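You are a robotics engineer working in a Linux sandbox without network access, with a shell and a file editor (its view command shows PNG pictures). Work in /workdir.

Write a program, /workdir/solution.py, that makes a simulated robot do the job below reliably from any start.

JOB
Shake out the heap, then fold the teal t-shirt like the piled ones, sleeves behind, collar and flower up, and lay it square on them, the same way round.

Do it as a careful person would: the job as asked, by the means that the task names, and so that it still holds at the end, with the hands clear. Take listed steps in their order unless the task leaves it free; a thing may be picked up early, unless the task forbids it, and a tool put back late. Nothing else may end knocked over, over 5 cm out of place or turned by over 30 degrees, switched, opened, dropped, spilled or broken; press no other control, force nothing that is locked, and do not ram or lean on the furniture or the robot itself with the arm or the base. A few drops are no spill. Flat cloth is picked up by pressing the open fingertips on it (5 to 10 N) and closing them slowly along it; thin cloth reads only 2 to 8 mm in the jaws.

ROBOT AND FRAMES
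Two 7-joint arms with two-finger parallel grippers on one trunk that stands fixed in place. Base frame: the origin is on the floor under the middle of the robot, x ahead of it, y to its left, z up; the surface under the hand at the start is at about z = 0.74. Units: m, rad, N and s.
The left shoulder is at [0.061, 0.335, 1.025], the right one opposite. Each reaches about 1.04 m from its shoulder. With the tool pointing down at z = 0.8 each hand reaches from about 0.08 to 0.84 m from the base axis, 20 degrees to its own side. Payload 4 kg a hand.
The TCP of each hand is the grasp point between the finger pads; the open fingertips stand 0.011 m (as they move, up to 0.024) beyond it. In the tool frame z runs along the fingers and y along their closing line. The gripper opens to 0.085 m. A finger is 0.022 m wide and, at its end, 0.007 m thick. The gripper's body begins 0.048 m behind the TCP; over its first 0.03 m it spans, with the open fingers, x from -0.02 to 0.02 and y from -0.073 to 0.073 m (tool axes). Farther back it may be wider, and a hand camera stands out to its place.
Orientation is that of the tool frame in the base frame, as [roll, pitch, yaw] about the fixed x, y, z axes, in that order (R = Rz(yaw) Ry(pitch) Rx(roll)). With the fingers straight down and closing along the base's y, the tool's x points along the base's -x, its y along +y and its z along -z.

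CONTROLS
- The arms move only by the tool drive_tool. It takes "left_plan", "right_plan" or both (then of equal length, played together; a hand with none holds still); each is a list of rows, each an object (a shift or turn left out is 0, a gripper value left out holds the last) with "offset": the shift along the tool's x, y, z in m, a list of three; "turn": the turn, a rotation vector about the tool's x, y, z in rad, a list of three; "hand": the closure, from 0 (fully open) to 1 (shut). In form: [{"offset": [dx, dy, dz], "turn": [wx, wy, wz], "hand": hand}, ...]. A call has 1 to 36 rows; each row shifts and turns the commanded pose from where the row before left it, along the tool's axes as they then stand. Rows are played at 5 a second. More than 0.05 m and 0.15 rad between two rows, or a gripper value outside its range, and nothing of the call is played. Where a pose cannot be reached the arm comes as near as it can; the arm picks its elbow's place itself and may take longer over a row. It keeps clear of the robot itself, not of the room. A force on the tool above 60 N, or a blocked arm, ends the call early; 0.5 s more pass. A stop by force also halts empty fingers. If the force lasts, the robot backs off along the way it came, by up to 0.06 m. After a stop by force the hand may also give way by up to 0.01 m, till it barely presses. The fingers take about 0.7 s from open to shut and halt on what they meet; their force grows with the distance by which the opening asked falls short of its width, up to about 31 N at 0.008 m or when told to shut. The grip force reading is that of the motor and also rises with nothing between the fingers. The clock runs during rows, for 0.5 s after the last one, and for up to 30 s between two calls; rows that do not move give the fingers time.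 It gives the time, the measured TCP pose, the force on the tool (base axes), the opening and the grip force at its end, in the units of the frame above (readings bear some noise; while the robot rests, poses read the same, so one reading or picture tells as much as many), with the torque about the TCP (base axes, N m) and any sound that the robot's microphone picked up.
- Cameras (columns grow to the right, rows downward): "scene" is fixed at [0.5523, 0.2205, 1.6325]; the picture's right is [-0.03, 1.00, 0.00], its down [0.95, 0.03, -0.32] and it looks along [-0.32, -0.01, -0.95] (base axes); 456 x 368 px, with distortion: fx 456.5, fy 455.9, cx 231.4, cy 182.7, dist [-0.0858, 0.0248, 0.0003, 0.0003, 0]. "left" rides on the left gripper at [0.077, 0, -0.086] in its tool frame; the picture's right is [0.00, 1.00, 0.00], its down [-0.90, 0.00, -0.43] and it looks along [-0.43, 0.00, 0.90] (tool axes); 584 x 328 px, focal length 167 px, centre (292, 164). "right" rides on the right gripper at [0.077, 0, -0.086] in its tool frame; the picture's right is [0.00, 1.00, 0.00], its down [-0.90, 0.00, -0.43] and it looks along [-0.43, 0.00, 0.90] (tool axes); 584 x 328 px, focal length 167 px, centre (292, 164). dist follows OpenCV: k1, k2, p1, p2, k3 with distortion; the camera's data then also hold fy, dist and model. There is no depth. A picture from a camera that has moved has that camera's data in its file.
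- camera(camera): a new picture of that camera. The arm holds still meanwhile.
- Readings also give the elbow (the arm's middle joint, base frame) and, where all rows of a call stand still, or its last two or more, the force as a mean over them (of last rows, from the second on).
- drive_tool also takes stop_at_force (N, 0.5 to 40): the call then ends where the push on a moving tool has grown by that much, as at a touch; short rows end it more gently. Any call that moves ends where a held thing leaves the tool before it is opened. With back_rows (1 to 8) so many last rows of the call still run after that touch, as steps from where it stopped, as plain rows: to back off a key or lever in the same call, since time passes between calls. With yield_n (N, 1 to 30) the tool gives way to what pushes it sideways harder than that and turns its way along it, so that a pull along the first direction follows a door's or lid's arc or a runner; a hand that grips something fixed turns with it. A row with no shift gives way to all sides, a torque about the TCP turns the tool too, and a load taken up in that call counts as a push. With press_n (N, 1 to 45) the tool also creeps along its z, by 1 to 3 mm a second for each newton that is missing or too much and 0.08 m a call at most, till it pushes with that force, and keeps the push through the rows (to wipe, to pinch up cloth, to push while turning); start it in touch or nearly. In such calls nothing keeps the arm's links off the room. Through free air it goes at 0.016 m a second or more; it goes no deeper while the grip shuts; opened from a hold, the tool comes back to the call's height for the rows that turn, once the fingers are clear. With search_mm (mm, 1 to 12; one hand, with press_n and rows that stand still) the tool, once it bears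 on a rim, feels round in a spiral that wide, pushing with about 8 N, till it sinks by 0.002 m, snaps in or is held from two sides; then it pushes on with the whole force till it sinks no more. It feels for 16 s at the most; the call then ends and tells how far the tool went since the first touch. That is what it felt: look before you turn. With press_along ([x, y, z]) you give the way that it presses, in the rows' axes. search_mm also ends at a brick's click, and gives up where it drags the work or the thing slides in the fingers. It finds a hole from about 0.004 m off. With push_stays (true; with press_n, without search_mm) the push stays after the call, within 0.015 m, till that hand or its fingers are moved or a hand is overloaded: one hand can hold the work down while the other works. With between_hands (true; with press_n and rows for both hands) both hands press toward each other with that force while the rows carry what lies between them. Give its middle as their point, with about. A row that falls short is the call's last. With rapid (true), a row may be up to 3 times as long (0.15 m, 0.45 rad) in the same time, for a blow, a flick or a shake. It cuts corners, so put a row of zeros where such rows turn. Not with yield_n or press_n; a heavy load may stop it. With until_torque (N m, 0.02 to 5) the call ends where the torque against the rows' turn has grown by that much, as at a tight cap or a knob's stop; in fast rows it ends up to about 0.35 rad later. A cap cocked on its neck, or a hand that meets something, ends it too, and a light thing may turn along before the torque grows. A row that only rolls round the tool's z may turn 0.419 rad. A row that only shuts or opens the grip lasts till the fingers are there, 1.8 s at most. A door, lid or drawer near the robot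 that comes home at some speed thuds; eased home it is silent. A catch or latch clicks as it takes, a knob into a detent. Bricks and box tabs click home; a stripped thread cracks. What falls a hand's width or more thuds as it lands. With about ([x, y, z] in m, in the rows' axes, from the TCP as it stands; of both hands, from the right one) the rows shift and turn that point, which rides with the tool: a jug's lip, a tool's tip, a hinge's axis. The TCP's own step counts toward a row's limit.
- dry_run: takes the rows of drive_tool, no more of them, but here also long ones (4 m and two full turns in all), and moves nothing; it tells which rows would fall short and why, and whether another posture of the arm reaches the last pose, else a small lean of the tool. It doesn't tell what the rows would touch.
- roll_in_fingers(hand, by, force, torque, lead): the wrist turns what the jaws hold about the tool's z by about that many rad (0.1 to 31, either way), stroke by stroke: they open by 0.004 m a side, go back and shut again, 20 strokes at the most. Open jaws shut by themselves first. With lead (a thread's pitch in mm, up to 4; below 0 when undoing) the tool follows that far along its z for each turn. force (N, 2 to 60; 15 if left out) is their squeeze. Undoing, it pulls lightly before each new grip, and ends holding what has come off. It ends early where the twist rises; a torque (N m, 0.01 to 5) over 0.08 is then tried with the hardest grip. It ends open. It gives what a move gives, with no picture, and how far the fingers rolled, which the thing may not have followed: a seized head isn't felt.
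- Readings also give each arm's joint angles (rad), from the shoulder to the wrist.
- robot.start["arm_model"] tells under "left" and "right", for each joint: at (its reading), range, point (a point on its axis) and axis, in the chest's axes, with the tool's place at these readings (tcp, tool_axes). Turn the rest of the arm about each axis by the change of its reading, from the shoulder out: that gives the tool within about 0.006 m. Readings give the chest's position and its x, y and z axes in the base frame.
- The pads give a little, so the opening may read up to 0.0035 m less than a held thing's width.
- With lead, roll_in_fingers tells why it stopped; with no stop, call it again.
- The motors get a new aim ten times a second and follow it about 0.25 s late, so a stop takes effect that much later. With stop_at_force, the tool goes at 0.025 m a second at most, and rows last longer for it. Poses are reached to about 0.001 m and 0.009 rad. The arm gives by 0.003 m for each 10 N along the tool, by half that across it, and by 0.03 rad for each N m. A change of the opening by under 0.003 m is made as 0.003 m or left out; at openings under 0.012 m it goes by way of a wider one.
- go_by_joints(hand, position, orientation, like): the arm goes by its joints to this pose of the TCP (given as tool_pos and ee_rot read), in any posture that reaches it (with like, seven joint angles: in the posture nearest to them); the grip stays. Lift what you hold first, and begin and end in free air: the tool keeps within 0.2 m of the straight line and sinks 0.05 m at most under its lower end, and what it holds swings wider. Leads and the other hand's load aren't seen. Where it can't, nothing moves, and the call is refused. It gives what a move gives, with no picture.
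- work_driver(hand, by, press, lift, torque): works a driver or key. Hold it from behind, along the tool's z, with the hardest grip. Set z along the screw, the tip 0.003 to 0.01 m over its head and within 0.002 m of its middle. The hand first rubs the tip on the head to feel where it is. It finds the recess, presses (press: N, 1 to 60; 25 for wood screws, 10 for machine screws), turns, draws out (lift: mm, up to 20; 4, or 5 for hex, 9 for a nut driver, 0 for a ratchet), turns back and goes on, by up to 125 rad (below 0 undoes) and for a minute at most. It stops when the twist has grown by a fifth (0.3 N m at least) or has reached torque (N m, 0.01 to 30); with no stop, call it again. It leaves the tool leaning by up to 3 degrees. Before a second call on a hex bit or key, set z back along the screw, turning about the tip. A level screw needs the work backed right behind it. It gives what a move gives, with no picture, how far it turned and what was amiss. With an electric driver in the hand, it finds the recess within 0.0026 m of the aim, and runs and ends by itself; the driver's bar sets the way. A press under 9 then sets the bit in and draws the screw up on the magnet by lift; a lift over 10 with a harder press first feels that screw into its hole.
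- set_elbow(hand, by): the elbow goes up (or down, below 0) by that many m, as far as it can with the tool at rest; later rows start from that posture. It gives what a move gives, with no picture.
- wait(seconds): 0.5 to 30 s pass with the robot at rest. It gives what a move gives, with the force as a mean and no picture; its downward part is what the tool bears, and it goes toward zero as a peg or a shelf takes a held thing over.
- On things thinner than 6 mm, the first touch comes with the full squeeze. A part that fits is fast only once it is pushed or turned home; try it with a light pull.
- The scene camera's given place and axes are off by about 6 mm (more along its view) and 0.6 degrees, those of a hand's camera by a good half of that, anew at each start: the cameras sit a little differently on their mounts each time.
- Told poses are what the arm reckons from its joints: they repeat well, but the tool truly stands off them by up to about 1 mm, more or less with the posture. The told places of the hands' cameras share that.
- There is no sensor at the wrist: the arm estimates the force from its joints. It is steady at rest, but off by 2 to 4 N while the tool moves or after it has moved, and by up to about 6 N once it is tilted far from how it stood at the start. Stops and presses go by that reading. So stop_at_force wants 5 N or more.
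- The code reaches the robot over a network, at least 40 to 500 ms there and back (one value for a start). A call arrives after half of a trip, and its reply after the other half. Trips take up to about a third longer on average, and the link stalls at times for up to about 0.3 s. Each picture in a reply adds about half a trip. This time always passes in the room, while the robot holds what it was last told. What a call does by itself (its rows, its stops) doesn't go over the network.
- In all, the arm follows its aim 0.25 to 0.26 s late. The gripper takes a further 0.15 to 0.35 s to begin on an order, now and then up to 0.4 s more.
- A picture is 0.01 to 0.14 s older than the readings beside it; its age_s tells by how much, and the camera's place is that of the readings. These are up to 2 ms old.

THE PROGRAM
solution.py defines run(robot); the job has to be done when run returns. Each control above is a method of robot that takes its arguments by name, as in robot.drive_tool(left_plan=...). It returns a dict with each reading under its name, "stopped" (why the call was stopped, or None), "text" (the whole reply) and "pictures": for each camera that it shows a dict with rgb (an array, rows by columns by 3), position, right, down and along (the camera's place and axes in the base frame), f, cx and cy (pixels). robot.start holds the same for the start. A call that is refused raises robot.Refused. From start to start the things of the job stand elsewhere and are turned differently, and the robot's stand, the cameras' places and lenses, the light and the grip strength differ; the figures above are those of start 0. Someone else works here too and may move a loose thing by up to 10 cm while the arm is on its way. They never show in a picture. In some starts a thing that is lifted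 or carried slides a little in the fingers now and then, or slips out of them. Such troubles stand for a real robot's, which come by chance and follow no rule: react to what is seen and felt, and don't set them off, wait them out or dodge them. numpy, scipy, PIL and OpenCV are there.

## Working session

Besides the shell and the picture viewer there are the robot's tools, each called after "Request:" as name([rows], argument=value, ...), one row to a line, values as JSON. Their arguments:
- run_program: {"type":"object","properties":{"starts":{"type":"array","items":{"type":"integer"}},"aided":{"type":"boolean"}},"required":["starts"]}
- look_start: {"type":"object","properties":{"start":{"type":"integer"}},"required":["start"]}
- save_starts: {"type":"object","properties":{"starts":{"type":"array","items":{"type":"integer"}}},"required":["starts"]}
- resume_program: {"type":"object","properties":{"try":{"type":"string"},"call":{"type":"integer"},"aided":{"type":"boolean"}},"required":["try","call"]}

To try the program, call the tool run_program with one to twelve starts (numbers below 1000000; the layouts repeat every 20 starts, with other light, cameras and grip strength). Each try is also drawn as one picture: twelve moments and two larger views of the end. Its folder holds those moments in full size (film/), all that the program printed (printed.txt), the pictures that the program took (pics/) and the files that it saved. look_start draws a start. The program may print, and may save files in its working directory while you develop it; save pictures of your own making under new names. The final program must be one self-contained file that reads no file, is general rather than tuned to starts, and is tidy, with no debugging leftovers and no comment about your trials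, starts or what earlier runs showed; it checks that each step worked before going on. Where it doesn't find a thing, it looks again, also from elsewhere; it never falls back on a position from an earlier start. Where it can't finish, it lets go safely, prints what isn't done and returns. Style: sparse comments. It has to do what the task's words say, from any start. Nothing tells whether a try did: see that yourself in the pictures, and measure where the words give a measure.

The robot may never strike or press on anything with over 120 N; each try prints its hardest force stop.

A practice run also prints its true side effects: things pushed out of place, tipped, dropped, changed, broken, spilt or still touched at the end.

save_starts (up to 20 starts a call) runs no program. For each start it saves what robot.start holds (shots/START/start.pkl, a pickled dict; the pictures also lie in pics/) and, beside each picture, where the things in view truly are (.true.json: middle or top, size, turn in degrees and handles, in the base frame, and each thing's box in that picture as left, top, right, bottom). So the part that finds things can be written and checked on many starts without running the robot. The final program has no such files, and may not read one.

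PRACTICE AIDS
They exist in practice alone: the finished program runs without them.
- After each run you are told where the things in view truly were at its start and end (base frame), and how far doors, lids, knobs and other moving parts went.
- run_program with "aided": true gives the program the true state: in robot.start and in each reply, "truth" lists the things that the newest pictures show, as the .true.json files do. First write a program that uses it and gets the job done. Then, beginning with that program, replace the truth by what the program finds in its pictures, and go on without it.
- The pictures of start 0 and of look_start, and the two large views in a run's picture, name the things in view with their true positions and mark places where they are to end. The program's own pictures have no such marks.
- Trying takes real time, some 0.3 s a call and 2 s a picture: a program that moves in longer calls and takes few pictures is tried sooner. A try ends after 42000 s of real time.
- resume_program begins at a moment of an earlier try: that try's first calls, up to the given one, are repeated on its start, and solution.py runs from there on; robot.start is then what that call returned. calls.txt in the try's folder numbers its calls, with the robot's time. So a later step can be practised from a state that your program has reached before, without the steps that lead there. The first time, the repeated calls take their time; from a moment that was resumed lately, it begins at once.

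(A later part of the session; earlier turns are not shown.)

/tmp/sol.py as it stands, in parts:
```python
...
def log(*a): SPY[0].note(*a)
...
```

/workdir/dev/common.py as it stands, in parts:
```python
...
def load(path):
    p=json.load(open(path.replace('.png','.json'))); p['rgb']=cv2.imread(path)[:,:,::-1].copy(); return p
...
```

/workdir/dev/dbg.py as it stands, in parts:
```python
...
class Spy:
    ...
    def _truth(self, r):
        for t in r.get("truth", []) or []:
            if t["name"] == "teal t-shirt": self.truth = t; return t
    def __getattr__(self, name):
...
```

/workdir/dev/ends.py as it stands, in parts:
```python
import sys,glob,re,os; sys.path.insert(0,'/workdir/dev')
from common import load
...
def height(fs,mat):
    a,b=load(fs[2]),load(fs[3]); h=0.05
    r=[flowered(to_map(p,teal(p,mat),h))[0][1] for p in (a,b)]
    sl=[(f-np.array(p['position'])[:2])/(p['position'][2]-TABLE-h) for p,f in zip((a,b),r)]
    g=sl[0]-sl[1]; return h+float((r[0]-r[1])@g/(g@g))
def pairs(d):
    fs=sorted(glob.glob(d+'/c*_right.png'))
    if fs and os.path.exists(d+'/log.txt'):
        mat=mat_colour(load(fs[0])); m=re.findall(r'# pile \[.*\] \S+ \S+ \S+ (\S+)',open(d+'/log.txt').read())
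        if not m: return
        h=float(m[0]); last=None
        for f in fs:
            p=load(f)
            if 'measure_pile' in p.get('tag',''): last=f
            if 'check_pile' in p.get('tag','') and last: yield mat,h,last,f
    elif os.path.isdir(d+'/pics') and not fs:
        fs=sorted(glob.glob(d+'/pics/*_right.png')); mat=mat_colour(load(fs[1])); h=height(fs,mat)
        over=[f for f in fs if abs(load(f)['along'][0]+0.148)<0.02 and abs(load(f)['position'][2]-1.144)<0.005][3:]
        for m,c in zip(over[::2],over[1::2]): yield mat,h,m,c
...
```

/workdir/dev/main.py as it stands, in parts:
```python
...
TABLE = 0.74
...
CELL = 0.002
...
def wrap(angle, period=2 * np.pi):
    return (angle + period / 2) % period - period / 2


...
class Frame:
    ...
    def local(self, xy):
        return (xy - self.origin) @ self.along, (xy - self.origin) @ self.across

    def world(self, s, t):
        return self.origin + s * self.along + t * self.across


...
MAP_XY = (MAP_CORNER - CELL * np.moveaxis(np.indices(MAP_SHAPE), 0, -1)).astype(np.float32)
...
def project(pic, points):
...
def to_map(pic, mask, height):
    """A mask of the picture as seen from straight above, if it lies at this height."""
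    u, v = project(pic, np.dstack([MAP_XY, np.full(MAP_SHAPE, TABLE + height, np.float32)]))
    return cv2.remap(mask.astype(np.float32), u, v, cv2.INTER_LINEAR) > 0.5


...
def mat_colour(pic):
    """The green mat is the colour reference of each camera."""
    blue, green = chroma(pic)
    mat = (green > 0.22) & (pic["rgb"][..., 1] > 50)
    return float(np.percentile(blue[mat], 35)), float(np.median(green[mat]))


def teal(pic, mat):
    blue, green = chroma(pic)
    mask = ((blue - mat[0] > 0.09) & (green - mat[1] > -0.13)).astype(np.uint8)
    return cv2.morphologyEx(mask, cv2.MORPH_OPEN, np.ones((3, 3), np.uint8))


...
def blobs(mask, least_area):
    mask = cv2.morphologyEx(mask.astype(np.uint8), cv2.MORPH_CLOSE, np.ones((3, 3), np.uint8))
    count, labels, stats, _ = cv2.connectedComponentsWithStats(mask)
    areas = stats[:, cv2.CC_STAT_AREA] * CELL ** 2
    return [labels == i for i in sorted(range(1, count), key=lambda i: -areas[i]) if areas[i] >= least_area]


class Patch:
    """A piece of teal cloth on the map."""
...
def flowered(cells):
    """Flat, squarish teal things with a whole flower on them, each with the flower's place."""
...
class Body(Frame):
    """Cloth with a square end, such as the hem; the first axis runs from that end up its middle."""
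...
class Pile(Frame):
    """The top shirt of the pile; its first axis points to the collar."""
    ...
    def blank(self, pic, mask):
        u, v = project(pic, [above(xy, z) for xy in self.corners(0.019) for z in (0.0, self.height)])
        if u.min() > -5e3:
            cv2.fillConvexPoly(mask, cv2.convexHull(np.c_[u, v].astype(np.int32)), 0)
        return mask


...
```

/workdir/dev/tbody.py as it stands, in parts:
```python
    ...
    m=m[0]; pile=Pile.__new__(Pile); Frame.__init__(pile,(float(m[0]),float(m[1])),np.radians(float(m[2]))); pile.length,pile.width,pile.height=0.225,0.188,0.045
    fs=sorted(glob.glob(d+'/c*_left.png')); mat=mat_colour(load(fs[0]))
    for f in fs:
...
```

View /tmp/a.png

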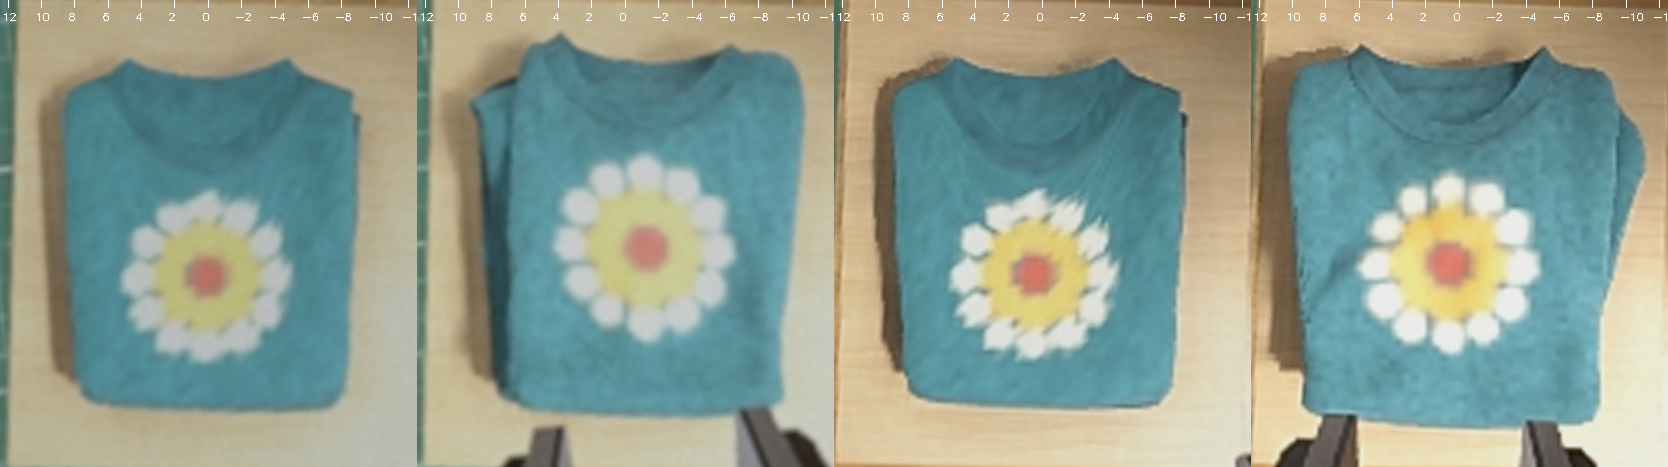

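View /tmp/b.png

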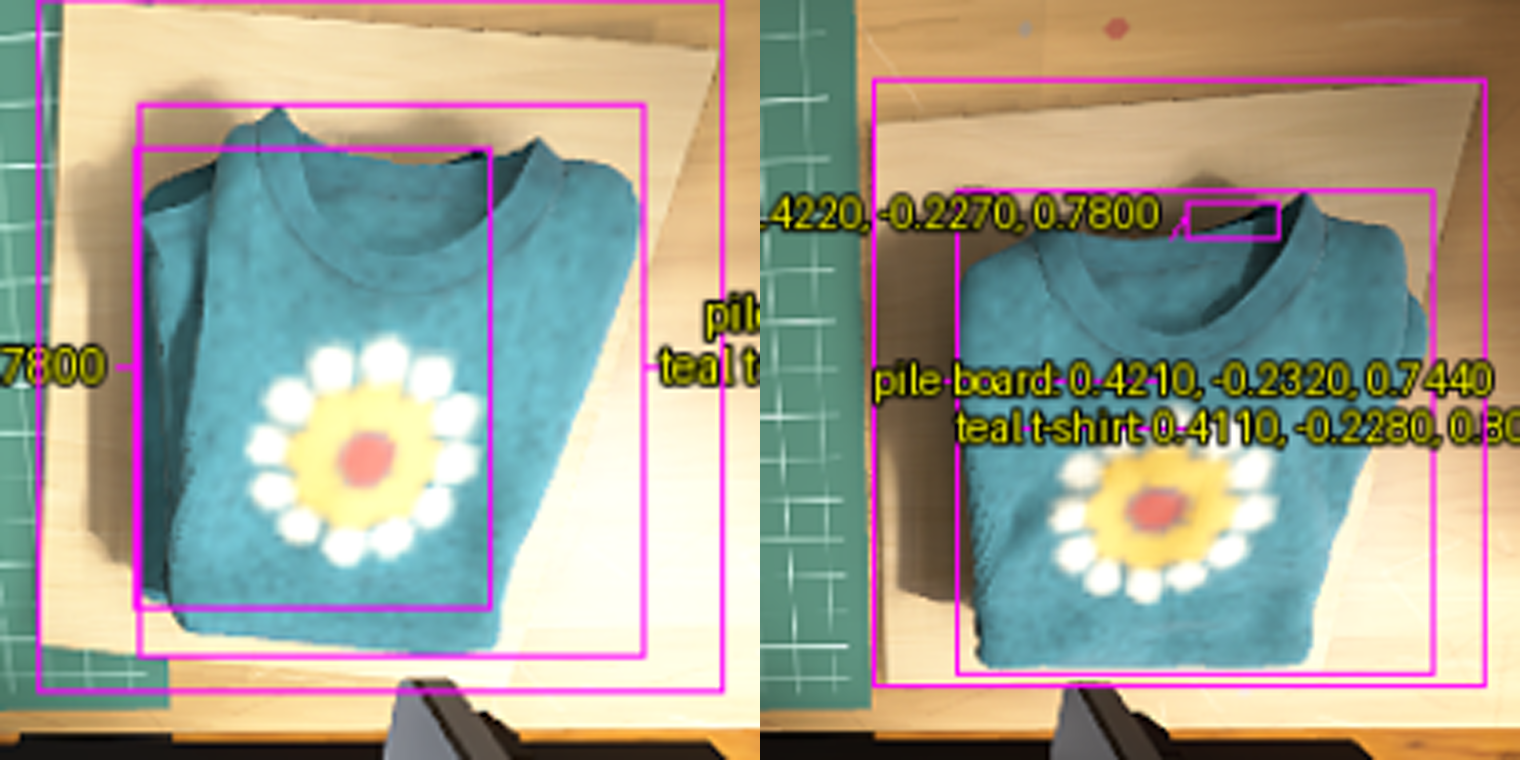

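```bash
cd /workdir; cat > dev/stages.py <<'E'
import sys; sys.path.insert(0,'/workdir/dev')
from ends import *
# stages.py out dirs: flat, strip, packet (survey views) and the end
rows=[]
for d in sys.argv[2:]:
    dbg=os.path.exists(d+'/log.txt')
    fl=sorted(glob.glob(d+('/c*_left.png' if dbg else '/pics/*_left.png')))
    sv=[f for f in fl if load(f)['position'][2]>1.2][1:]
    matl=mat_colour(load(sv[0]))
    num=lambda f:int(re.findall(r'(\d+)_(?:left|right)',f)[0])
    for mat,h,m,c in pairs(d):
        p=load(m); pile=Pile(*flowered(to_map(p,teal(p,mat),h))[0],h)
        last=[f for f in sv if num(f)<num(m)][-4:]
        ims=[]; ang=np.pi/2
        for k,f in enumerate(last):
            p=load(f); hh=0.006 if k==0 else 0.012
            pa=Patch(blobs(to_map(p,pile.blank(p,teal(p,matl)),hh),0.008)[0]); b=Body(pa,ang+np.radians(np.arange(-15,16,3))); ang=b.angle
            if k<2: continue
            res=0.0012; S,T=np.meshgrid(np.arange(0.46 if k==2 else 0.26,-0.02,-res),np.arange(0.13,-0.13,-res),indexing='ij')
            P=b.origin+S[...,None]*b.along+T[...,None]*b.across; U,V=project(p,np.dstack([P,np.full_like(S,TABLE+hh)]))
            im=cv2.remap(p['rgb'],U,V,cv2.INTER_CUBIC); im=np.clip(im*(135/np.percentile(im[60:180,80:140,1],40)),0,255).astype('u1')
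            im=np.vstack([np.zeros((401-len(im),)+im.shape[1:],'u1'),im]); ims.append(im)
        p=load(c); S,T=np.meshgrid(np.arange(0.14,-0.14,-res),np.arange(0.13,-0.13,-res),indexing='ij')
        P=pile.origin+S[...,None]*pile.along+T[...,None]*pile.across; U,V=project(p,np.dstack([P,np.full_like(S,TABLE+h+0.022)]))
        im=cv2.remap(p['rgb'],U,V,cv2.INTER_CUBIC); im=np.clip(im*(135/np.percentile(im[80:160,70:150,1],40)),0,255).astype('u1')[:,::-1]
        im=np.vstack([np.zeros((401-len(im),)+im.shape[1:],'u1'),im]); cv2.putText(im,d[5:].replace('start','')+' mirrored',(4,150),0,0.5,(255,255,255),1); ims.append(im)
        rows.append(np.hstack(ims))
while len(rows)%3: rows.append(rows[0]*0)
cv2.imwrite(sys.argv[1],np.vstack([np.hstack(rows[i:i+3]) for i in range(0,len(rows),3)])[...,::-1])
E
python3 dev/stages.py /tmp/a.png runs/014_start202 runs/016_start{207,216,214} runs/013_start{114,119} runs/016_start{200,203} runs/014_start208
```

```text
(no output)
```

View /tmp/a.png

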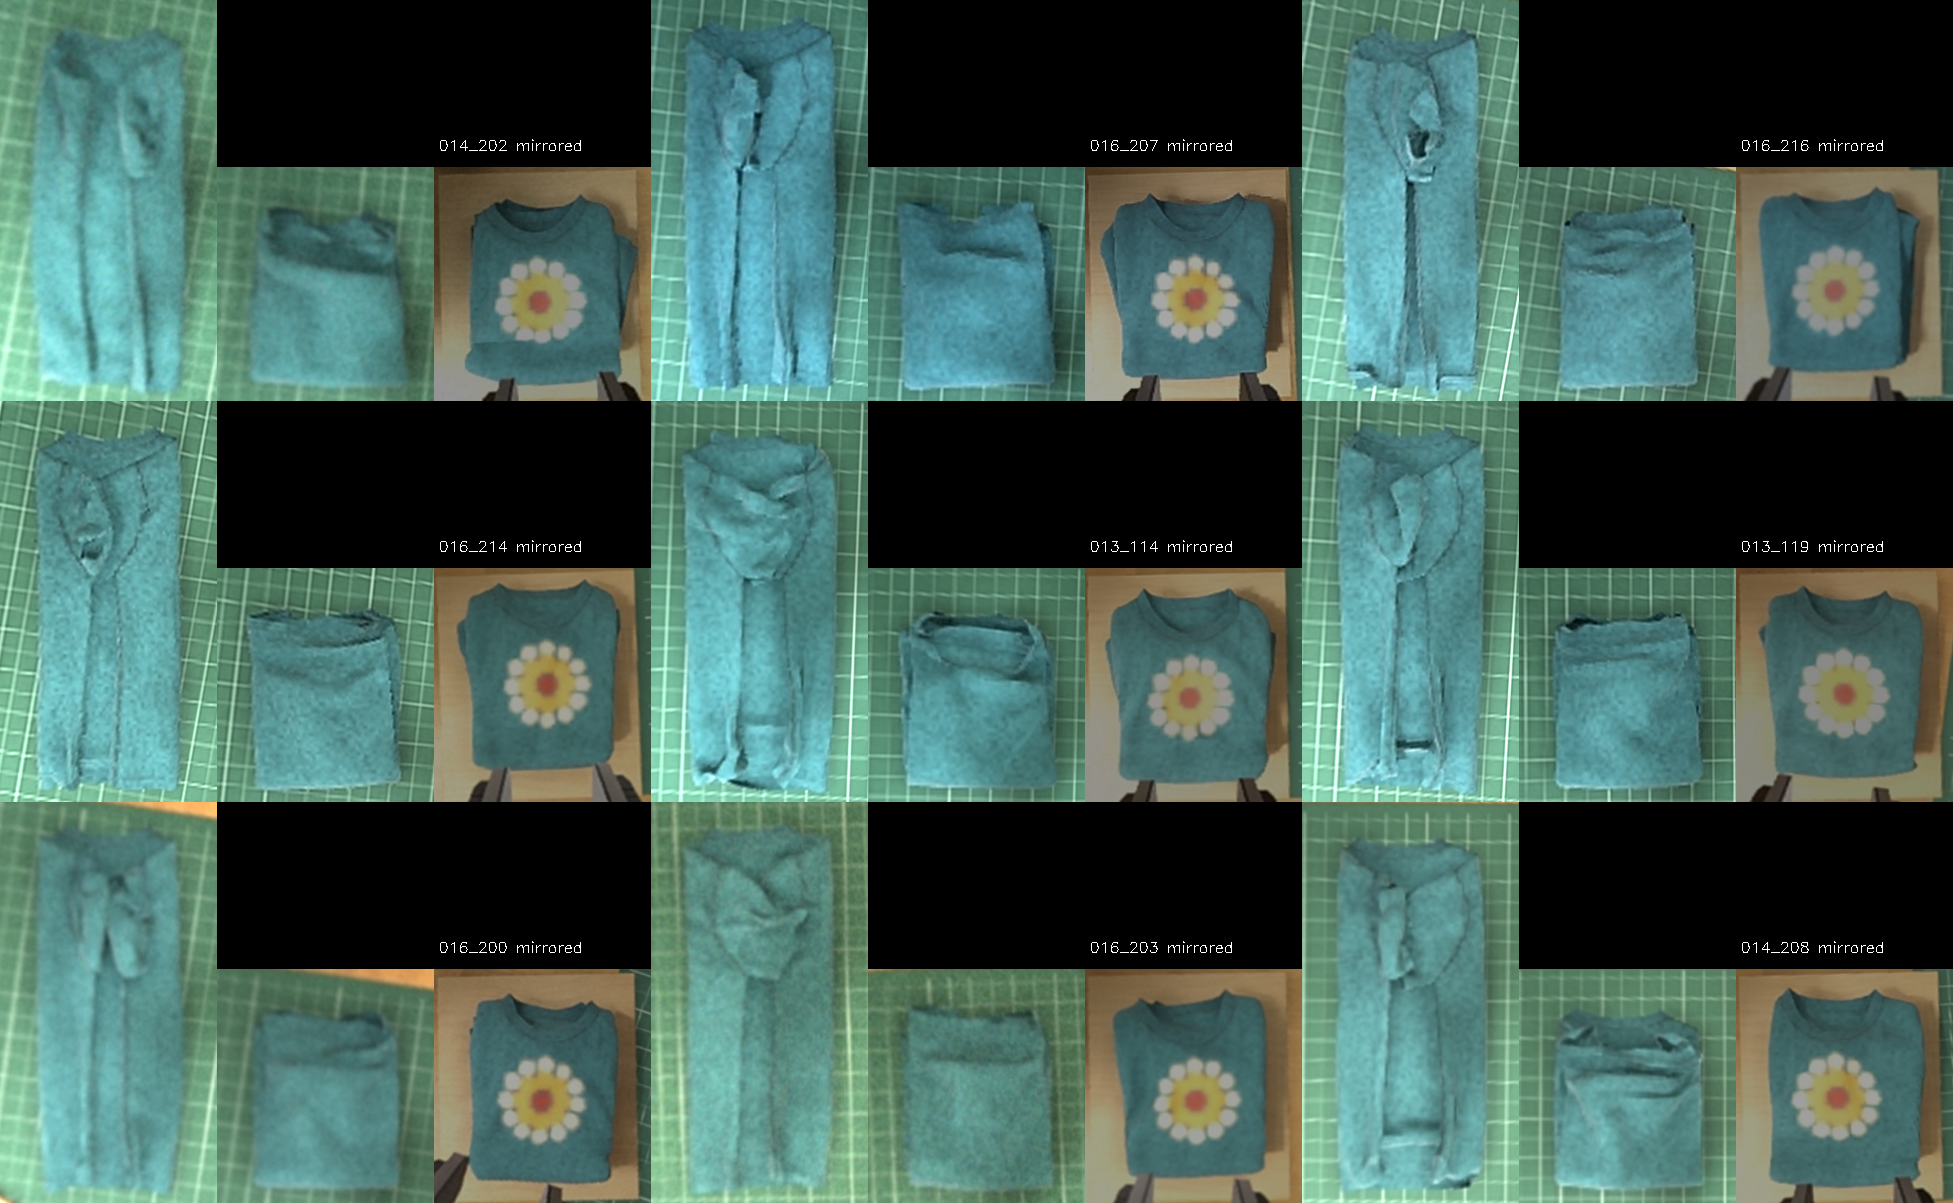

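```bash
cd /workdir; cat > dev/stages2.py <<'E'
import sys; sys.path.insert(0,'/workdir/dev')
from ends import *
rows=[]
for d in sys.argv[2:]:
    dbg=os.path.exists(d+'/log.txt')
    fl=sorted(glob.glob(d+('/c*_left.png' if dbg else '/pics/*_left.png')))
    sv=[f for f in fl if load(f)['position'][2]>1.2][1:]
    matl=mat_colour(load(sv[0]))
    num=lambda f:int(re.findall(r'(\d+)_(?:left|right)',f)[0])
    for mat,h,m,c in pairs(d):
        p=load(m); pile=Pile(*flowered(to_map(p,teal(p,mat),h))[0],h)
        last=[f for f in sv if num(f)<num(m)][-4:]
        ims=[]; ang=np.pi/2; bs=[]
        for k,f in enumerate(last):
            p=load(f); hh=0.006 if k==0 else 0.012
            pa=Patch(blobs(to_map(p,pile.blank(p,teal(p,matl)),hh),0.008)[0]); b=Body(pa,ang+np.radians(np.arange(-15,16,3))); ang=b.angle; bs.append(b)
            if k<3: continue
            st=bs[2]; s0=st.local(b.origin)[0]
            res=0.0009; S,T=np.meshgrid(np.arange(s0+0.245,s0-0.02,-res),np.arange(0.115,-0.115,-res),indexing='ij')
            P=st.origin+S[...,None]*st.along+T[...,None]*st.across; U,V=project(p,np.dstack([P,np.full_like(S,TABLE+0.02)]))
            im=cv2.remap(p['rgb'],U,V,cv2.INTER_CUBIC); im=np.clip(im*(135/np.percentile(im[60:180,80:140,1],40)),0,255).astype('u1')[:294]
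            im=cv2.addWeighted(im,2.2,cv2.GaussianBlur(im,(0,0),3),-1.2,0)
            for t in (0.085,-0.085): im[::6,int((0.115-t)/res)]=(255,255,0)
            cv2.putText(im,d[5:].replace('start',''),(4,14),0,0.5,(255,255,255),1); ims.append(im)
        f0,f1,st=bs[:3]
        ed=lambda b,s,k:np.mean([k*np.max(k*f0.local(b.patch.xy)[1],initial=0,where=np.abs(f0.local(b.patch.xy)[0]-x)<0.004) for x in (s-0.015,s,s+0.015)])
        print(d[5:],'flat',np.round([[ed(f0,s,k) for s in (0.04,0.2)] for k in (1,-1)],3).tolist(),'near',np.round([ed(st,s,1) for s in (0.04,0.21,0.36)],3),'far',np.round([ed(st,s,-1) for s in (0.04,0.21,0.36)],3),'w',np.round([ed(st,s,1)-ed(st,s,-1) for s in (0.04,0.21,0.36)],3),f'L {st.length:.3f} pk {bs[3].length:.3f} ang {np.degrees(st.angle):.0f} {np.degrees(bs[3].angle-st.angle):.1f} x {st.world(0.3,0)[0]:.2f} y {st.world(0.4,0)[1]:.2f}')
        p=load(c); S,T=np.meshgrid(np.arange(0.135,-0.13,-res),np.arange(0.115,-0.115,-res),indexing='ij')
        P=pile.origin+S[...,None]*pile.along+T[...,None]*pile.across; U,V=project(p,np.dstack([P,np.full_like(S,TABLE+h+0.022)]))
        im=cv2.remap(p['rgb'],U,V,cv2.INTER_CUBIC); im=np.clip(im*(135/np.percentile(im[80:160,70:150,1],40)),0,255).astype('u1')[:294,::-1]
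        im=cv2.addWeighted(im,2.2,cv2.GaussianBlur(im,(0,0),3),-1.2,0); ims.append(im)
        rows.append(np.hstack(ims))
while len(rows)%4: rows.append(rows[0]*0)
cv2.imwrite(sys.argv[1],np.vstack([np.hstack(rows[i:i+4]) for i in range(0,len(rows),4)])[...,::-1])
E
python3 dev/stages2.py /tmp/a.png runs/01[34]_start* runs/015_start12* runs/015_start130;  python3 dev/stages2.py /tmp/b.png runs/015_start13[1-9] runs/016*
```

```text
013_start100 flat [[0.159, 0.158], [-0.16, -0.158]] near [0.083 0.081 0.085] far [-0.085 -0.089 -0.085] w [0.169 0.17  0.17 ] L 0.412 pk 0.216 ang 97 -1.0 x 0.50 y 0.47
013_start101 flat [[0.157, 0.157], [-0.156, -0.155]] near [0.083 0.08  0.083] far [-0.089 -0.093 -0.1  ] w [0.171 0.173 0.183] L 0.411 pk 0.201 ang 88 -1.7 x 0.55 y 0.44
013_start103 flat [[0.155, 0.157], [-0.157, -0.158]] near [0.085 0.087 0.08 ] far [-0.085 -0.096 -0.094] w [0.169 0.183 0.174] L 0.427 pk 0.210 ang 92 -5.1 x 0.53 y 0.45
013_start107 flat [[0.158, 0.159], [-0.162, -0.16]] near [0.072 0.078 0.078] far [-0.092 -0.101 -0.1  ] w [0.164 0.179 0.178] L 0.422 pk 0.220 ang 93 0.5 x 0.53 y 0.43
013_start114 flat [[0.158, 0.157], [-0.159, -0.157]] near [0.084 0.085 0.087] far [-0.09  -0.096 -0.096] w [0.174 0.18  0.183] L 0.423 pk 0.206 ang 92 -0.6 x 0.53 y 0.44
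013_start119 flat [[0.156, 0.161], [-0.16, -0.16]] near [0.08  0.086 0.09 ] far [-0.082 -0.087 -0.088] w [0.163 0.174 0.178] L 0.430 pk 0.206 ang 93 -3.4 x 0.52 y 0.43
014_start202 flat [[0.155, 0.159], [-0.152, -0.158]] near [0.1   0.105 0.09 ] far [-0.076 -0.083 -0.084] w [0.176 0.188 0.174] L 0.428 pk 0.209 ang 100 -5.0 x 0.47 y 0.40
014_start204 flat [[0.16, 0.161], [-0.16, -0.16]] near [0.095 0.102 0.096] far [-0.082 -0.085 -0.084] w [0.177 0.187 0.18 ] L 0.427 pk 0.211 ang 101 -4.3 x 0.46 y 0.40
014_start205 flat [[0.161, 0.16], [-0.16, -0.158]] near [0.083 0.083 0.076] far [-0.084 -0.094 -0.096] w [0.167 0.176 0.172] L 0.423 pk 0.218 ang 93 -0.1 x 0.52 y 0.46
014_start206 flat [[0.155, 0.155], [-0.153, -0.153]] near [0.079 0.094 0.103] far [-0.088 -0.089 -0.088] w [0.167 0.184 0.19 ] L 0.424 pk 0.205 ang 95 -1.5 x 0.51 y 0.46
014_start208 flat [[0.154, 0.156], [-0.153, -0.155]] near [0.091 0.087 0.081] far [-0.087 -0.091 -0.09 ] w [0.178 0.178 0.171] L 0.416 pk 0.212 ang 91 -0.5 x 0.52 y 0.44
014_start209 flat [[0.158, 0.154], [-0.161, -0.156]] near [0.088 0.075 0.064] far [-0.086 -0.105 -0.111] w [0.174 0.18  0.175] L 0.412 pk 0.208 ang 87 -0.4 x 0.55 y 0.44
015_start122 flat [[0.158, 0.158], [-0.156, -0.157]] near [0.079 0.078 0.072] far [-0.091 -0.094 -0.094] w [0.17  0.171 0.165] L 0.417 pk 0.211 ang 89 -3.3 x 0.55 y 0.43
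015_start122 flat [[0.16, 0.161], [-0.162, -0.162]] near [0.1   0.095 0.086] far [-0.073 -0.08  -0.078] w [0.174 0.175 0.164] L 0.429 pk 0.214 ang 96 -0.2 x 0.48 y 0.40
015_start130 flat [[0.156, 0.156], [-0.156, -0.156]] near [0.072 0.089 0.107] far [-0.093 -0.092 -0.082] w [0.165 0.181 0.189] L 0.434 pk 0.218 ang 93 -1.1 x 0.53 y 0.43
015_start130 flat [[0.16, 0.159], [-0.163, -0.159]] near [0.078 0.083 0.086] far [-0.084 -0.083 -0.084] w [0.162 0.167 0.17 ] L 0.427 pk 0.218 ang 95 -0.3 x 0.50 y 0.41
015_start131 flat [[0.159, 0.157], [-0.159, -0.155]] near [0.081 0.091 0.099] far [-0.086 -0.093 -0.094] w [0.167 0.184 0.193] L 0.418 pk 0.216 ang 90 1.5 x 0.53 y 0.46
015_start132 flat [[0.157, 0.154], [-0.157, -0.155]] near [0.081 0.08  0.076] far [-0.097 -0.104 -0.102] w [0.179 0.184 0.178] L 0.420 pk 0.207 ang 88 -1.3 x 0.55 y 0.43
015_start132 flat [[0.161, 0.161], [-0.161, -0.161]] near [0.087 0.087 0.084] far [-0.08  -0.081 -0.085] w [0.167 0.168 0.169] L 0.425 pk 0.208 ang 98 -3.2 x 0.49 y 0.42
015_start133 flat [[0.159, 0.158], [-0.16, -0.158]] near [0.075 0.081 0.08 ] far [-0.09  -0.092 -0.096] w [0.164 0.173 0.175] L 0.426 pk 0.211 ang 91 -2.6 x 0.53 y 0.43
015_start133 flat [[0.157, 0.157], [-0.157, -0.156]] near [0.071 0.072 0.074] far [-0.086 -0.093 -0.089] w [0.157 0.165 0.163] L 0.409 pk 0.213 ang 90 -0.4 x 0.54 y 0.46
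015_start135 flat [[0.147, 0.151], [-0.151, -0.148]] near [0.076 0.082 0.08 ] far [-0.086 -0.093 -0.087] w [0.162 0.174 0.168] L 0.423 pk 0.209 ang 92 1.3 x 0.52 y 0.43
015_start135 flat [[0.159, 0.161], [-0.161, -0.169]] near [0.085 0.097 0.098] far [-0.089 -0.084 -0.078] w [0.174 0.181 0.176] L 0.401 pk 0.201 ang 100 -2.1 x 0.48 y 0.43
016_start200 flat [[0.159, 0.161], [-0.161, -0.162]] near [0.081 0.087 0.084] far [-0.084 -0.091 -0.086] w [0.164 0.178 0.17 ] L 0.430 pk 0.211 ang 98 -0.4 x 0.49 y 0.45
016_start201 flat [[0.158, 0.16], [-0.159, -0.16]] near [0.096 0.088 0.084] far [-0.081 -0.091 -0.089] w [0.177 0.179 0.173] L 0.419 pk 0.205 ang 91 0.9 x 0.52 y 0.44
016_start201 flat [[0.158, 0.158], [-0.161, -0.158]] near [0.08  0.081 0.081] far [-0.087 -0.096 -0.084] w [0.166 0.176 0.165] L 0.422 pk 0.219 ang 89 0.3 x 0.54 y 0.47
016_start201 flat [[0.158, 0.159], [-0.16, -0.16]] near [0.082 0.09  0.09 ] far [-0.087 -0.09  -0.093] w [0.17  0.18  0.183] L 0.430 pk 0.208 ang 92 -1.4 x 0.53 y 0.44
016_start203 flat [[0.161, 0.159], [-0.162, -0.161]] near [0.085 0.079 0.079] far [-0.084 -0.096 -0.101] w [0.169 0.175 0.18 ] L 0.433 pk 0.214 ang 88 -1.2 x 0.55 y 0.43
016_start207 flat [[0.162, 0.161], [-0.163, -0.161]] near [0.09  0.095 0.094] far [-0.087 -0.088 -0.086] w [0.177 0.183 0.18 ] L 0.439 pk 0.219 ang 96 -2.0 x 0.48 y 0.40
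016_start214 flat [[0.159, 0.159], [-0.16, -0.157]] near [0.096 0.094 0.095] far [-0.077 -0.078 -0.081] w [0.172 0.172 0.175] L 0.427 pk 0.210 ang 100 -3.5 x 0.45 y 0.40
016_start216 flat [[0.163, 0.162], [-0.162, -0.163]] near [0.078 0.083 0.081] far [-0.081 -0.081 -0.08 ] w [0.159 0.164 0.161] L 0.427 pk 0.215 ang 100 -1.3 x 0.49 y 0.43
```

View /tmp/a.png

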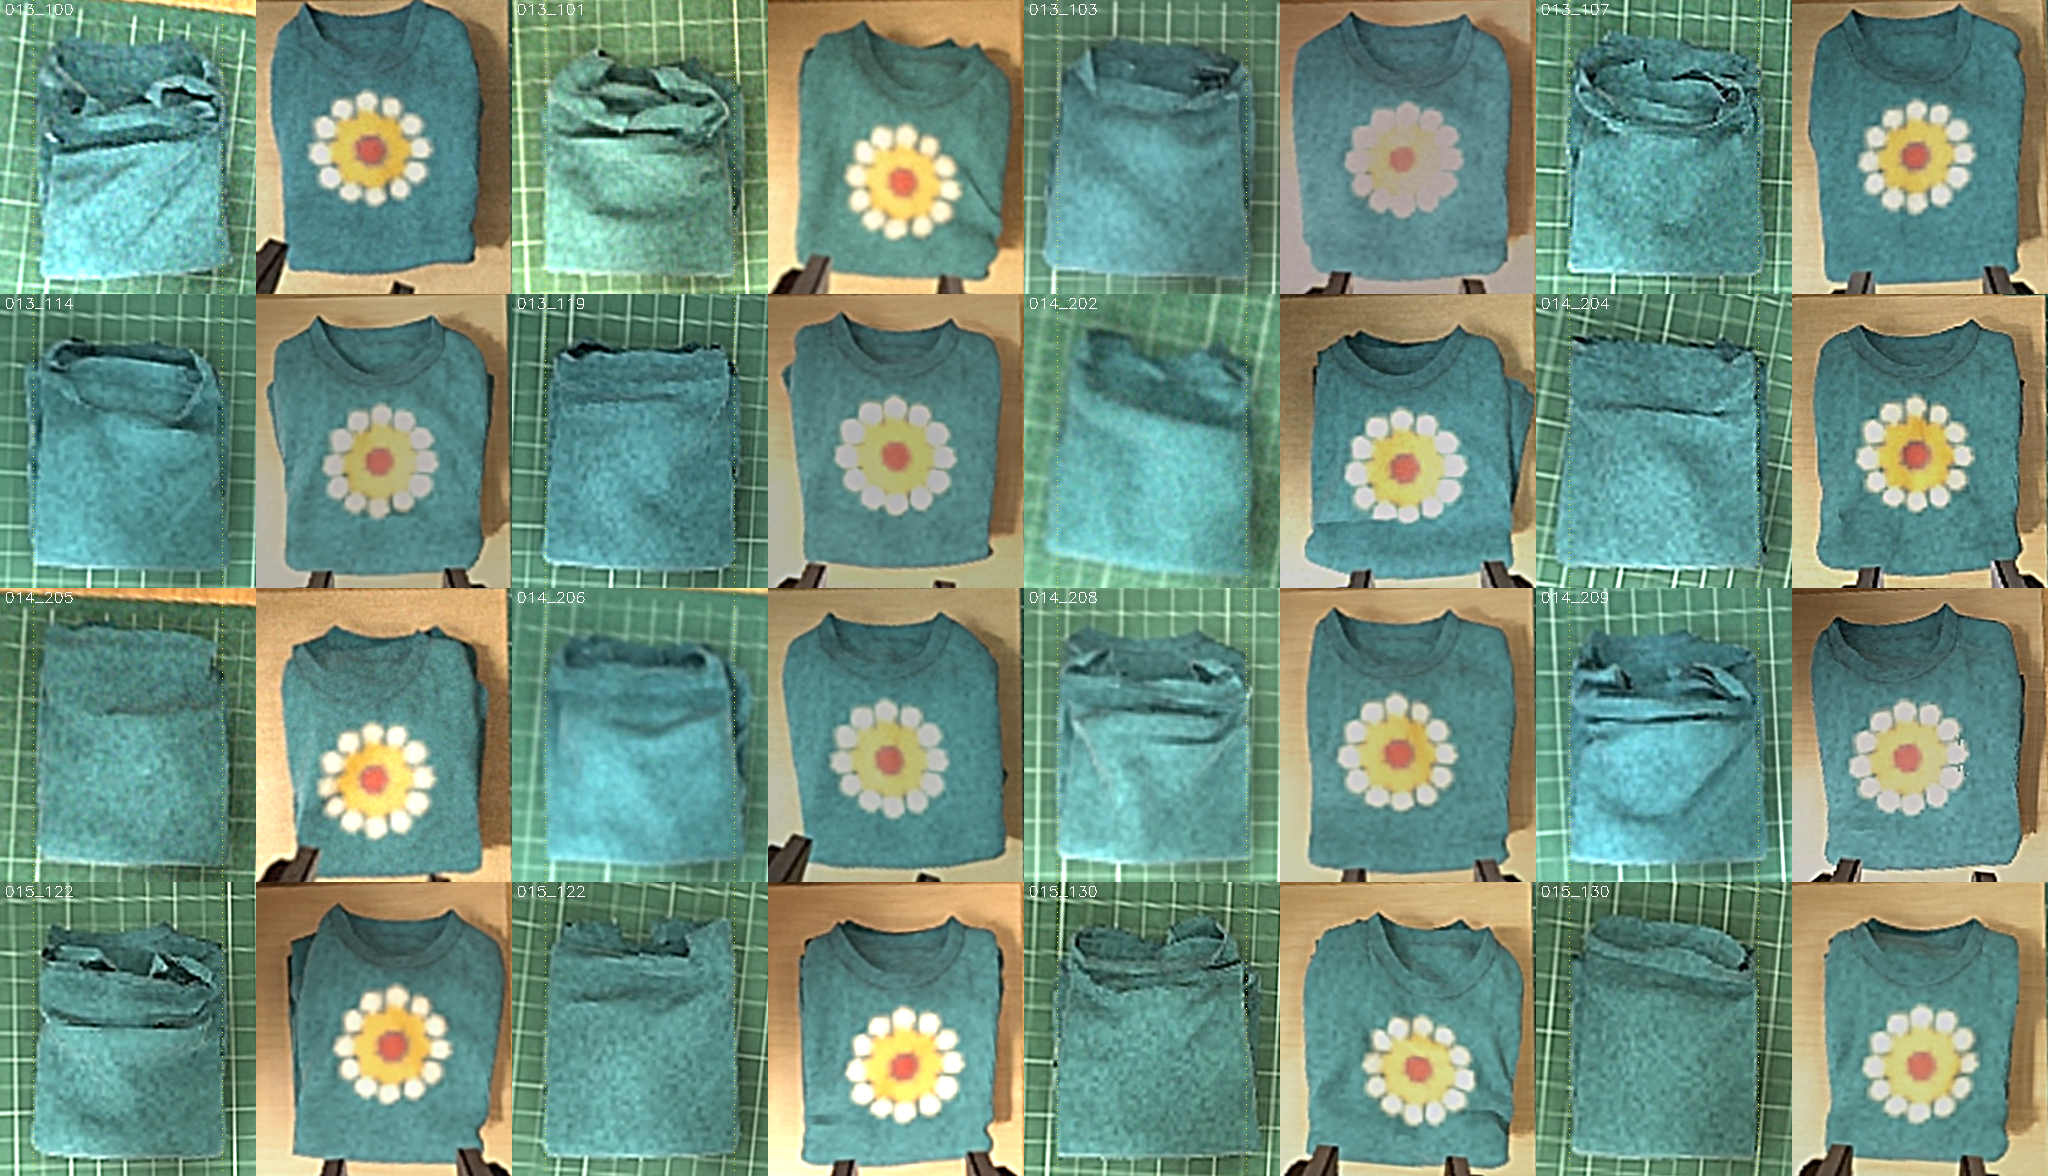

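View /tmp/b.png

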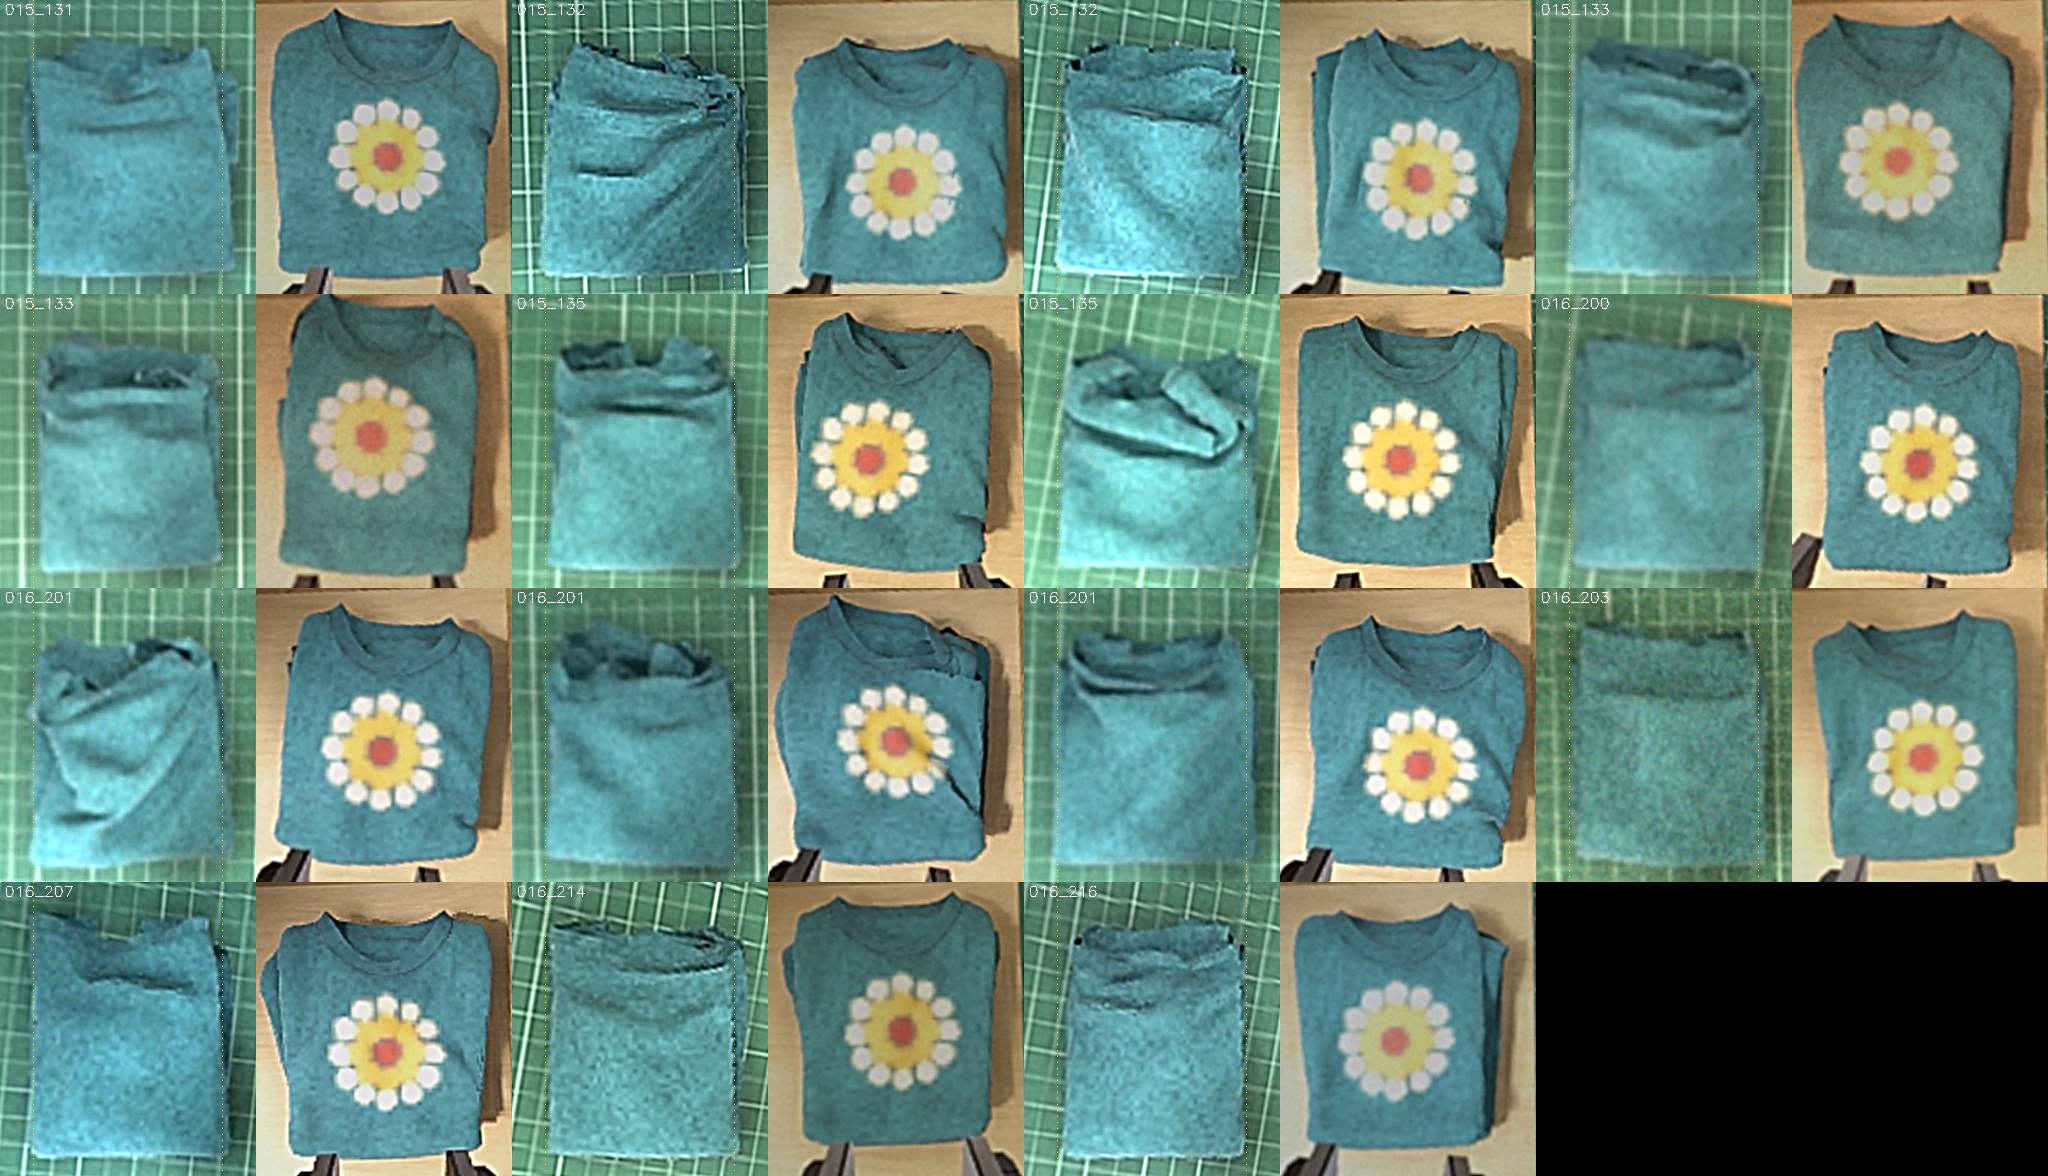

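```bash
cd /workdir; cat > dev/petal.py <<'E'
import sys; sys.path.insert(0,'/workdir/dev')
from ends import *
def phase(pa):
    hole=blobs(pa.mask&~pa.teal,0.004)[0]; q=MAP_XY[hole].astype(float); q-=q.mean(0)
    z=(q[:,0]+1j*q[:,1]); r=np.abs(z)
    m=((z/r)**12*(r>0.03)).sum()
    return np.angle(m)/12,abs(m)/len(z)
for d in sys.argv[1:]:
    for mat,h,m,c in pairs(d):
        p=load(m); top=flowered(to_map(p,teal(p,mat),h))[0]; pile=Pile(*top,h); a0,m0=phase(top[0])
        r0=cv2.minAreaRect(top[0].xy.astype('f4')); own0=len(top[0].xy)*CELL**2/r0[1][0]/r0[1][1]
        p=load(c); pa,f=flowered(to_map(p,teal(p,mat),h+0.022))[0]; a1,m1=phase(pa)
        rot=wrap(a1-pile.angle,np.pi/6); al,aside=np.subtract(pile.local(f),pile.local(pile.flower))
        s,t=pile.local(pa.xy); far=s>s.max()-0.03
        tr=[t for t in p.get('truth') or [] if t['name']=='teal t-shirt']
        neck=pile.local(np.array(tr[0]['neck'][:2]))[1] if tr else np.nan
        known={'200':(0.535,-0.157),'203':(0.52,-0.267),'207':(0.521,-0.222),'214':(0.517,-0.218),'216':(0.529,-0.181)}
        if d[-3:] in known: neck=pile.local(np.array(known[d[-3:]]))[1]
        print(d[5:],f'pile ph {np.degrees(wrap(a0-pile.angle,np.pi/6)):5.1f} ({m0:.3f}) own {own0:.3f} ft {pile.local(pile.flower)[1]:.3f} | rot {np.degrees(rot):5.1f} ({m1:.3f}) aside {aside:6.3f} collar {pile.local(f)[1]+0.1*rot:6.3f} farmid {(t[far].max()+t[far].min())/2:6.3f} true neck {neck:6.3f}')
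E
python3 dev/petal.py runs/01[1-6]_start*
```

```text
011_start110 pile ph   1.2 (0.040) own 0.915 ft 0.002 | rot   6.0 (0.040) aside  0.011 collar  0.024 farmid  0.014 true neck  0.025
011_start111 pile ph   0.2 (0.043) own 0.926 ft 0.003 | rot  -5.7 (0.045) aside -0.003 collar -0.009 farmid  0.001 true neck -0.009
011_start115 pile ph  -0.0 (0.039) own 0.923 ft 0.002 | rot  -5.3 (0.033) aside -0.001 collar -0.008 farmid  0.013 true neck -0.020
011_start116 pile ph  -0.2 (0.040) own 0.912 ft 0.002 | rot  -4.7 (0.033) aside  0.010 collar  0.004 farmid  0.007 true neck -0.002
011_start117 pile ph  -0.2 (0.039) own 0.916 ft 0.003 | rot  -0.9 (0.042) aside -0.002 collar -0.000 farmid -0.005 true neck -0.007
011_start118 pile ph   0.9 (0.039) own 0.931 ft 0.001 | rot   5.2 (0.035) aside  0.015 collar  0.025 farmid  0.005 true neck  0.017
013_start100 pile ph   0.7 (0.040) own 0.913 ft 0.001 | rot  -3.9 (0.040) aside -0.014 collar -0.019 farmid -0.008 true neck -0.018
013_start101 pile ph   0.8 (0.041) own 0.916 ft 0.002 | rot   7.7 (0.043) aside  0.004 collar  0.019 farmid  0.000 true neck  0.017
013_start103 pile ph   0.7 (0.036) own 0.927 ft 0.002 | rot   1.4 (0.041) aside -0.005 collar -0.001 farmid -0.006 true neck -0.002
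013_start107 pile ph   0.6 (0.042) own 0.918 ft 0.002 | rot  -2.7 (0.040) aside -0.005 collar -0.007 farmid -0.000 true neck -0.010
013_start114 pile ph   1.4 (0.036) own 0.926 ft 0.000 | rot   0.3 (0.040) aside -0.003 collar -0.002 farmid -0.004 true neck -0.007
013_start119 pile ph   0.5 (0.036) own 0.918 ft 0.002 | rot   0.2 (0.039) aside -0.002 collar -0.000 farmid  0.001 true neck  0.001
014_start202 pile ph   0.5 (0.042) own 0.920 ft 0.002 | rot  -3.5 (0.031) aside -0.004 collar -0.008 farmid  0.002 true neck    nan
014_start204 pile ph   1.1 (0.042) own 0.915 ft 0.002 | rot  -0.4 (0.045) aside -0.006 collar -0.005 farmid -0.002 true neck    nan
014_start205 pile ph   0.5 (0.043) own 0.923 ft 0.001 | rot  -3.8 (0.035) aside -0.008 collar -0.013 farmid -0.001 true neck    nan
014_start206 pile ph   0.9 (0.040) own 0.913 ft 0.001 | rot  -3.0 (0.037) aside -0.007 collar -0.011 farmid -0.007 true neck    nan
014_start208 pile ph   0.6 (0.041) own 0.923 ft 0.002 | rot  -1.9 (0.036) aside -0.012 collar -0.013 farmid  0.002 true neck    nan
014_start209 pile ph  -0.0 (0.041) own 0.922 ft 0.002 | rot  -6.4 (0.038) aside -0.012 collar -0.021 farmid -0.004 true neck    nan
015_start122 pile ph   0.2 (0.044) own 0.920 ft 0.002 | rot   3.9 (0.040) aside  0.006 collar  0.015 farmid  0.009 true neck  0.003
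015_start122 pile ph   1.2 (0.044) own 0.918 ft 0.001 | rot  -2.2 (0.035) aside  0.007 collar  0.005 farmid  0.006 true neck -0.005
015_start130 pile ph   0.5 (0.045) own 0.924 ft 0.002 | rot   8.7 (0.042) aside  0.008 collar  0.025 farmid  0.001 true neck  0.021
015_start130 pile ph   0.6 (0.038) own 0.925 ft 0.002 | rot   0.5 (0.040) aside -0.001 collar  0.002 farmid  0.003 true neck  0.000
015_start131 pile ph   1.0 (0.042) own 0.923 ft 0.002 | rot   1.9 (0.039) aside  0.001 collar  0.006 farmid -0.007 true neck  0.005
015_start132 pile ph   0.3 (0.040) own 0.914 ft 0.002 | rot   3.0 (0.040) aside  0.006 collar  0.013 farmid  0.004 true neck  0.003
015_start132 pile ph   1.3 (0.040) own 0.920 ft 0.001 | rot   7.1 (0.041) aside  0.011 collar  0.024 farmid  0.007 true neck  0.018
015_start133 pile ph   0.4 (0.034) own 0.931 ft 0.002 | rot   0.6 (0.042) aside -0.021 collar -0.018 farmid -0.016 true neck -0.021
015_start133 pile ph  -0.3 (0.038) own 0.930 ft 0.002 | rot   4.6 (0.037) aside -0.014 collar -0.003 farmid -0.006 true neck  0.000
015_start135 pile ph  -0.1 (0.040) own 0.915 ft 0.003 | rot   8.2 (0.045) aside -0.027 collar -0.009 farmid  0.003 true neck  0.012
015_start135 pile ph   0.8 (0.039) own 0.920 ft 0.002 | rot   4.3 (0.043) aside -0.007 collar  0.002 farmid -0.000 true neck  0.009
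016_start200 pile ph   1.3 (0.042) own 0.913 ft 0.001 | rot   5.4 (0.039) aside -0.002 collar  0.009 farmid  0.003 true neck  0.011
016_start201 pile ph  -0.3 (0.038) own 0.912 ft 0.003 | rot   6.1 (0.036) aside -0.004 collar  0.010 farmid  0.007 true neck    nan
016_start201 pile ph   0.7 (0.042) own 0.919 ft 0.002 | rot   1.8 (0.034) aside -0.003 collar  0.002 farmid -0.028 true neck    nan
016_start201 pile ph   0.4 (0.042) own 0.916 ft 0.002 | rot   6.0 (0.041) aside  0.009 collar  0.021 farmid  0.007 true neck    nan
016_start203 pile ph   0.8 (0.042) own 0.920 ft 0.001 | rot  -2.8 (0.042) aside  0.003 collar -0.000 farmid -0.005 true neck -0.015
016_start207 pile ph   0.0 (0.043) own 0.919 ft 0.001 | rot  -0.2 (0.044) aside  0.001 collar  0.002 farmid  0.000 true neck -0.002
016_start214 pile ph  -0.2 (0.039) own 0.919 ft 0.003 | rot  -0.8 (0.040) aside  0.002 collar  0.004 farmid -0.000 true neck -0.003
016_start216 pile ph   1.0 (0.036) own 0.916 ft 0.002 | rot  -1.1 (0.038) aside -0.013 collar -0.012 farmid -0.010 true neck -0.010
```

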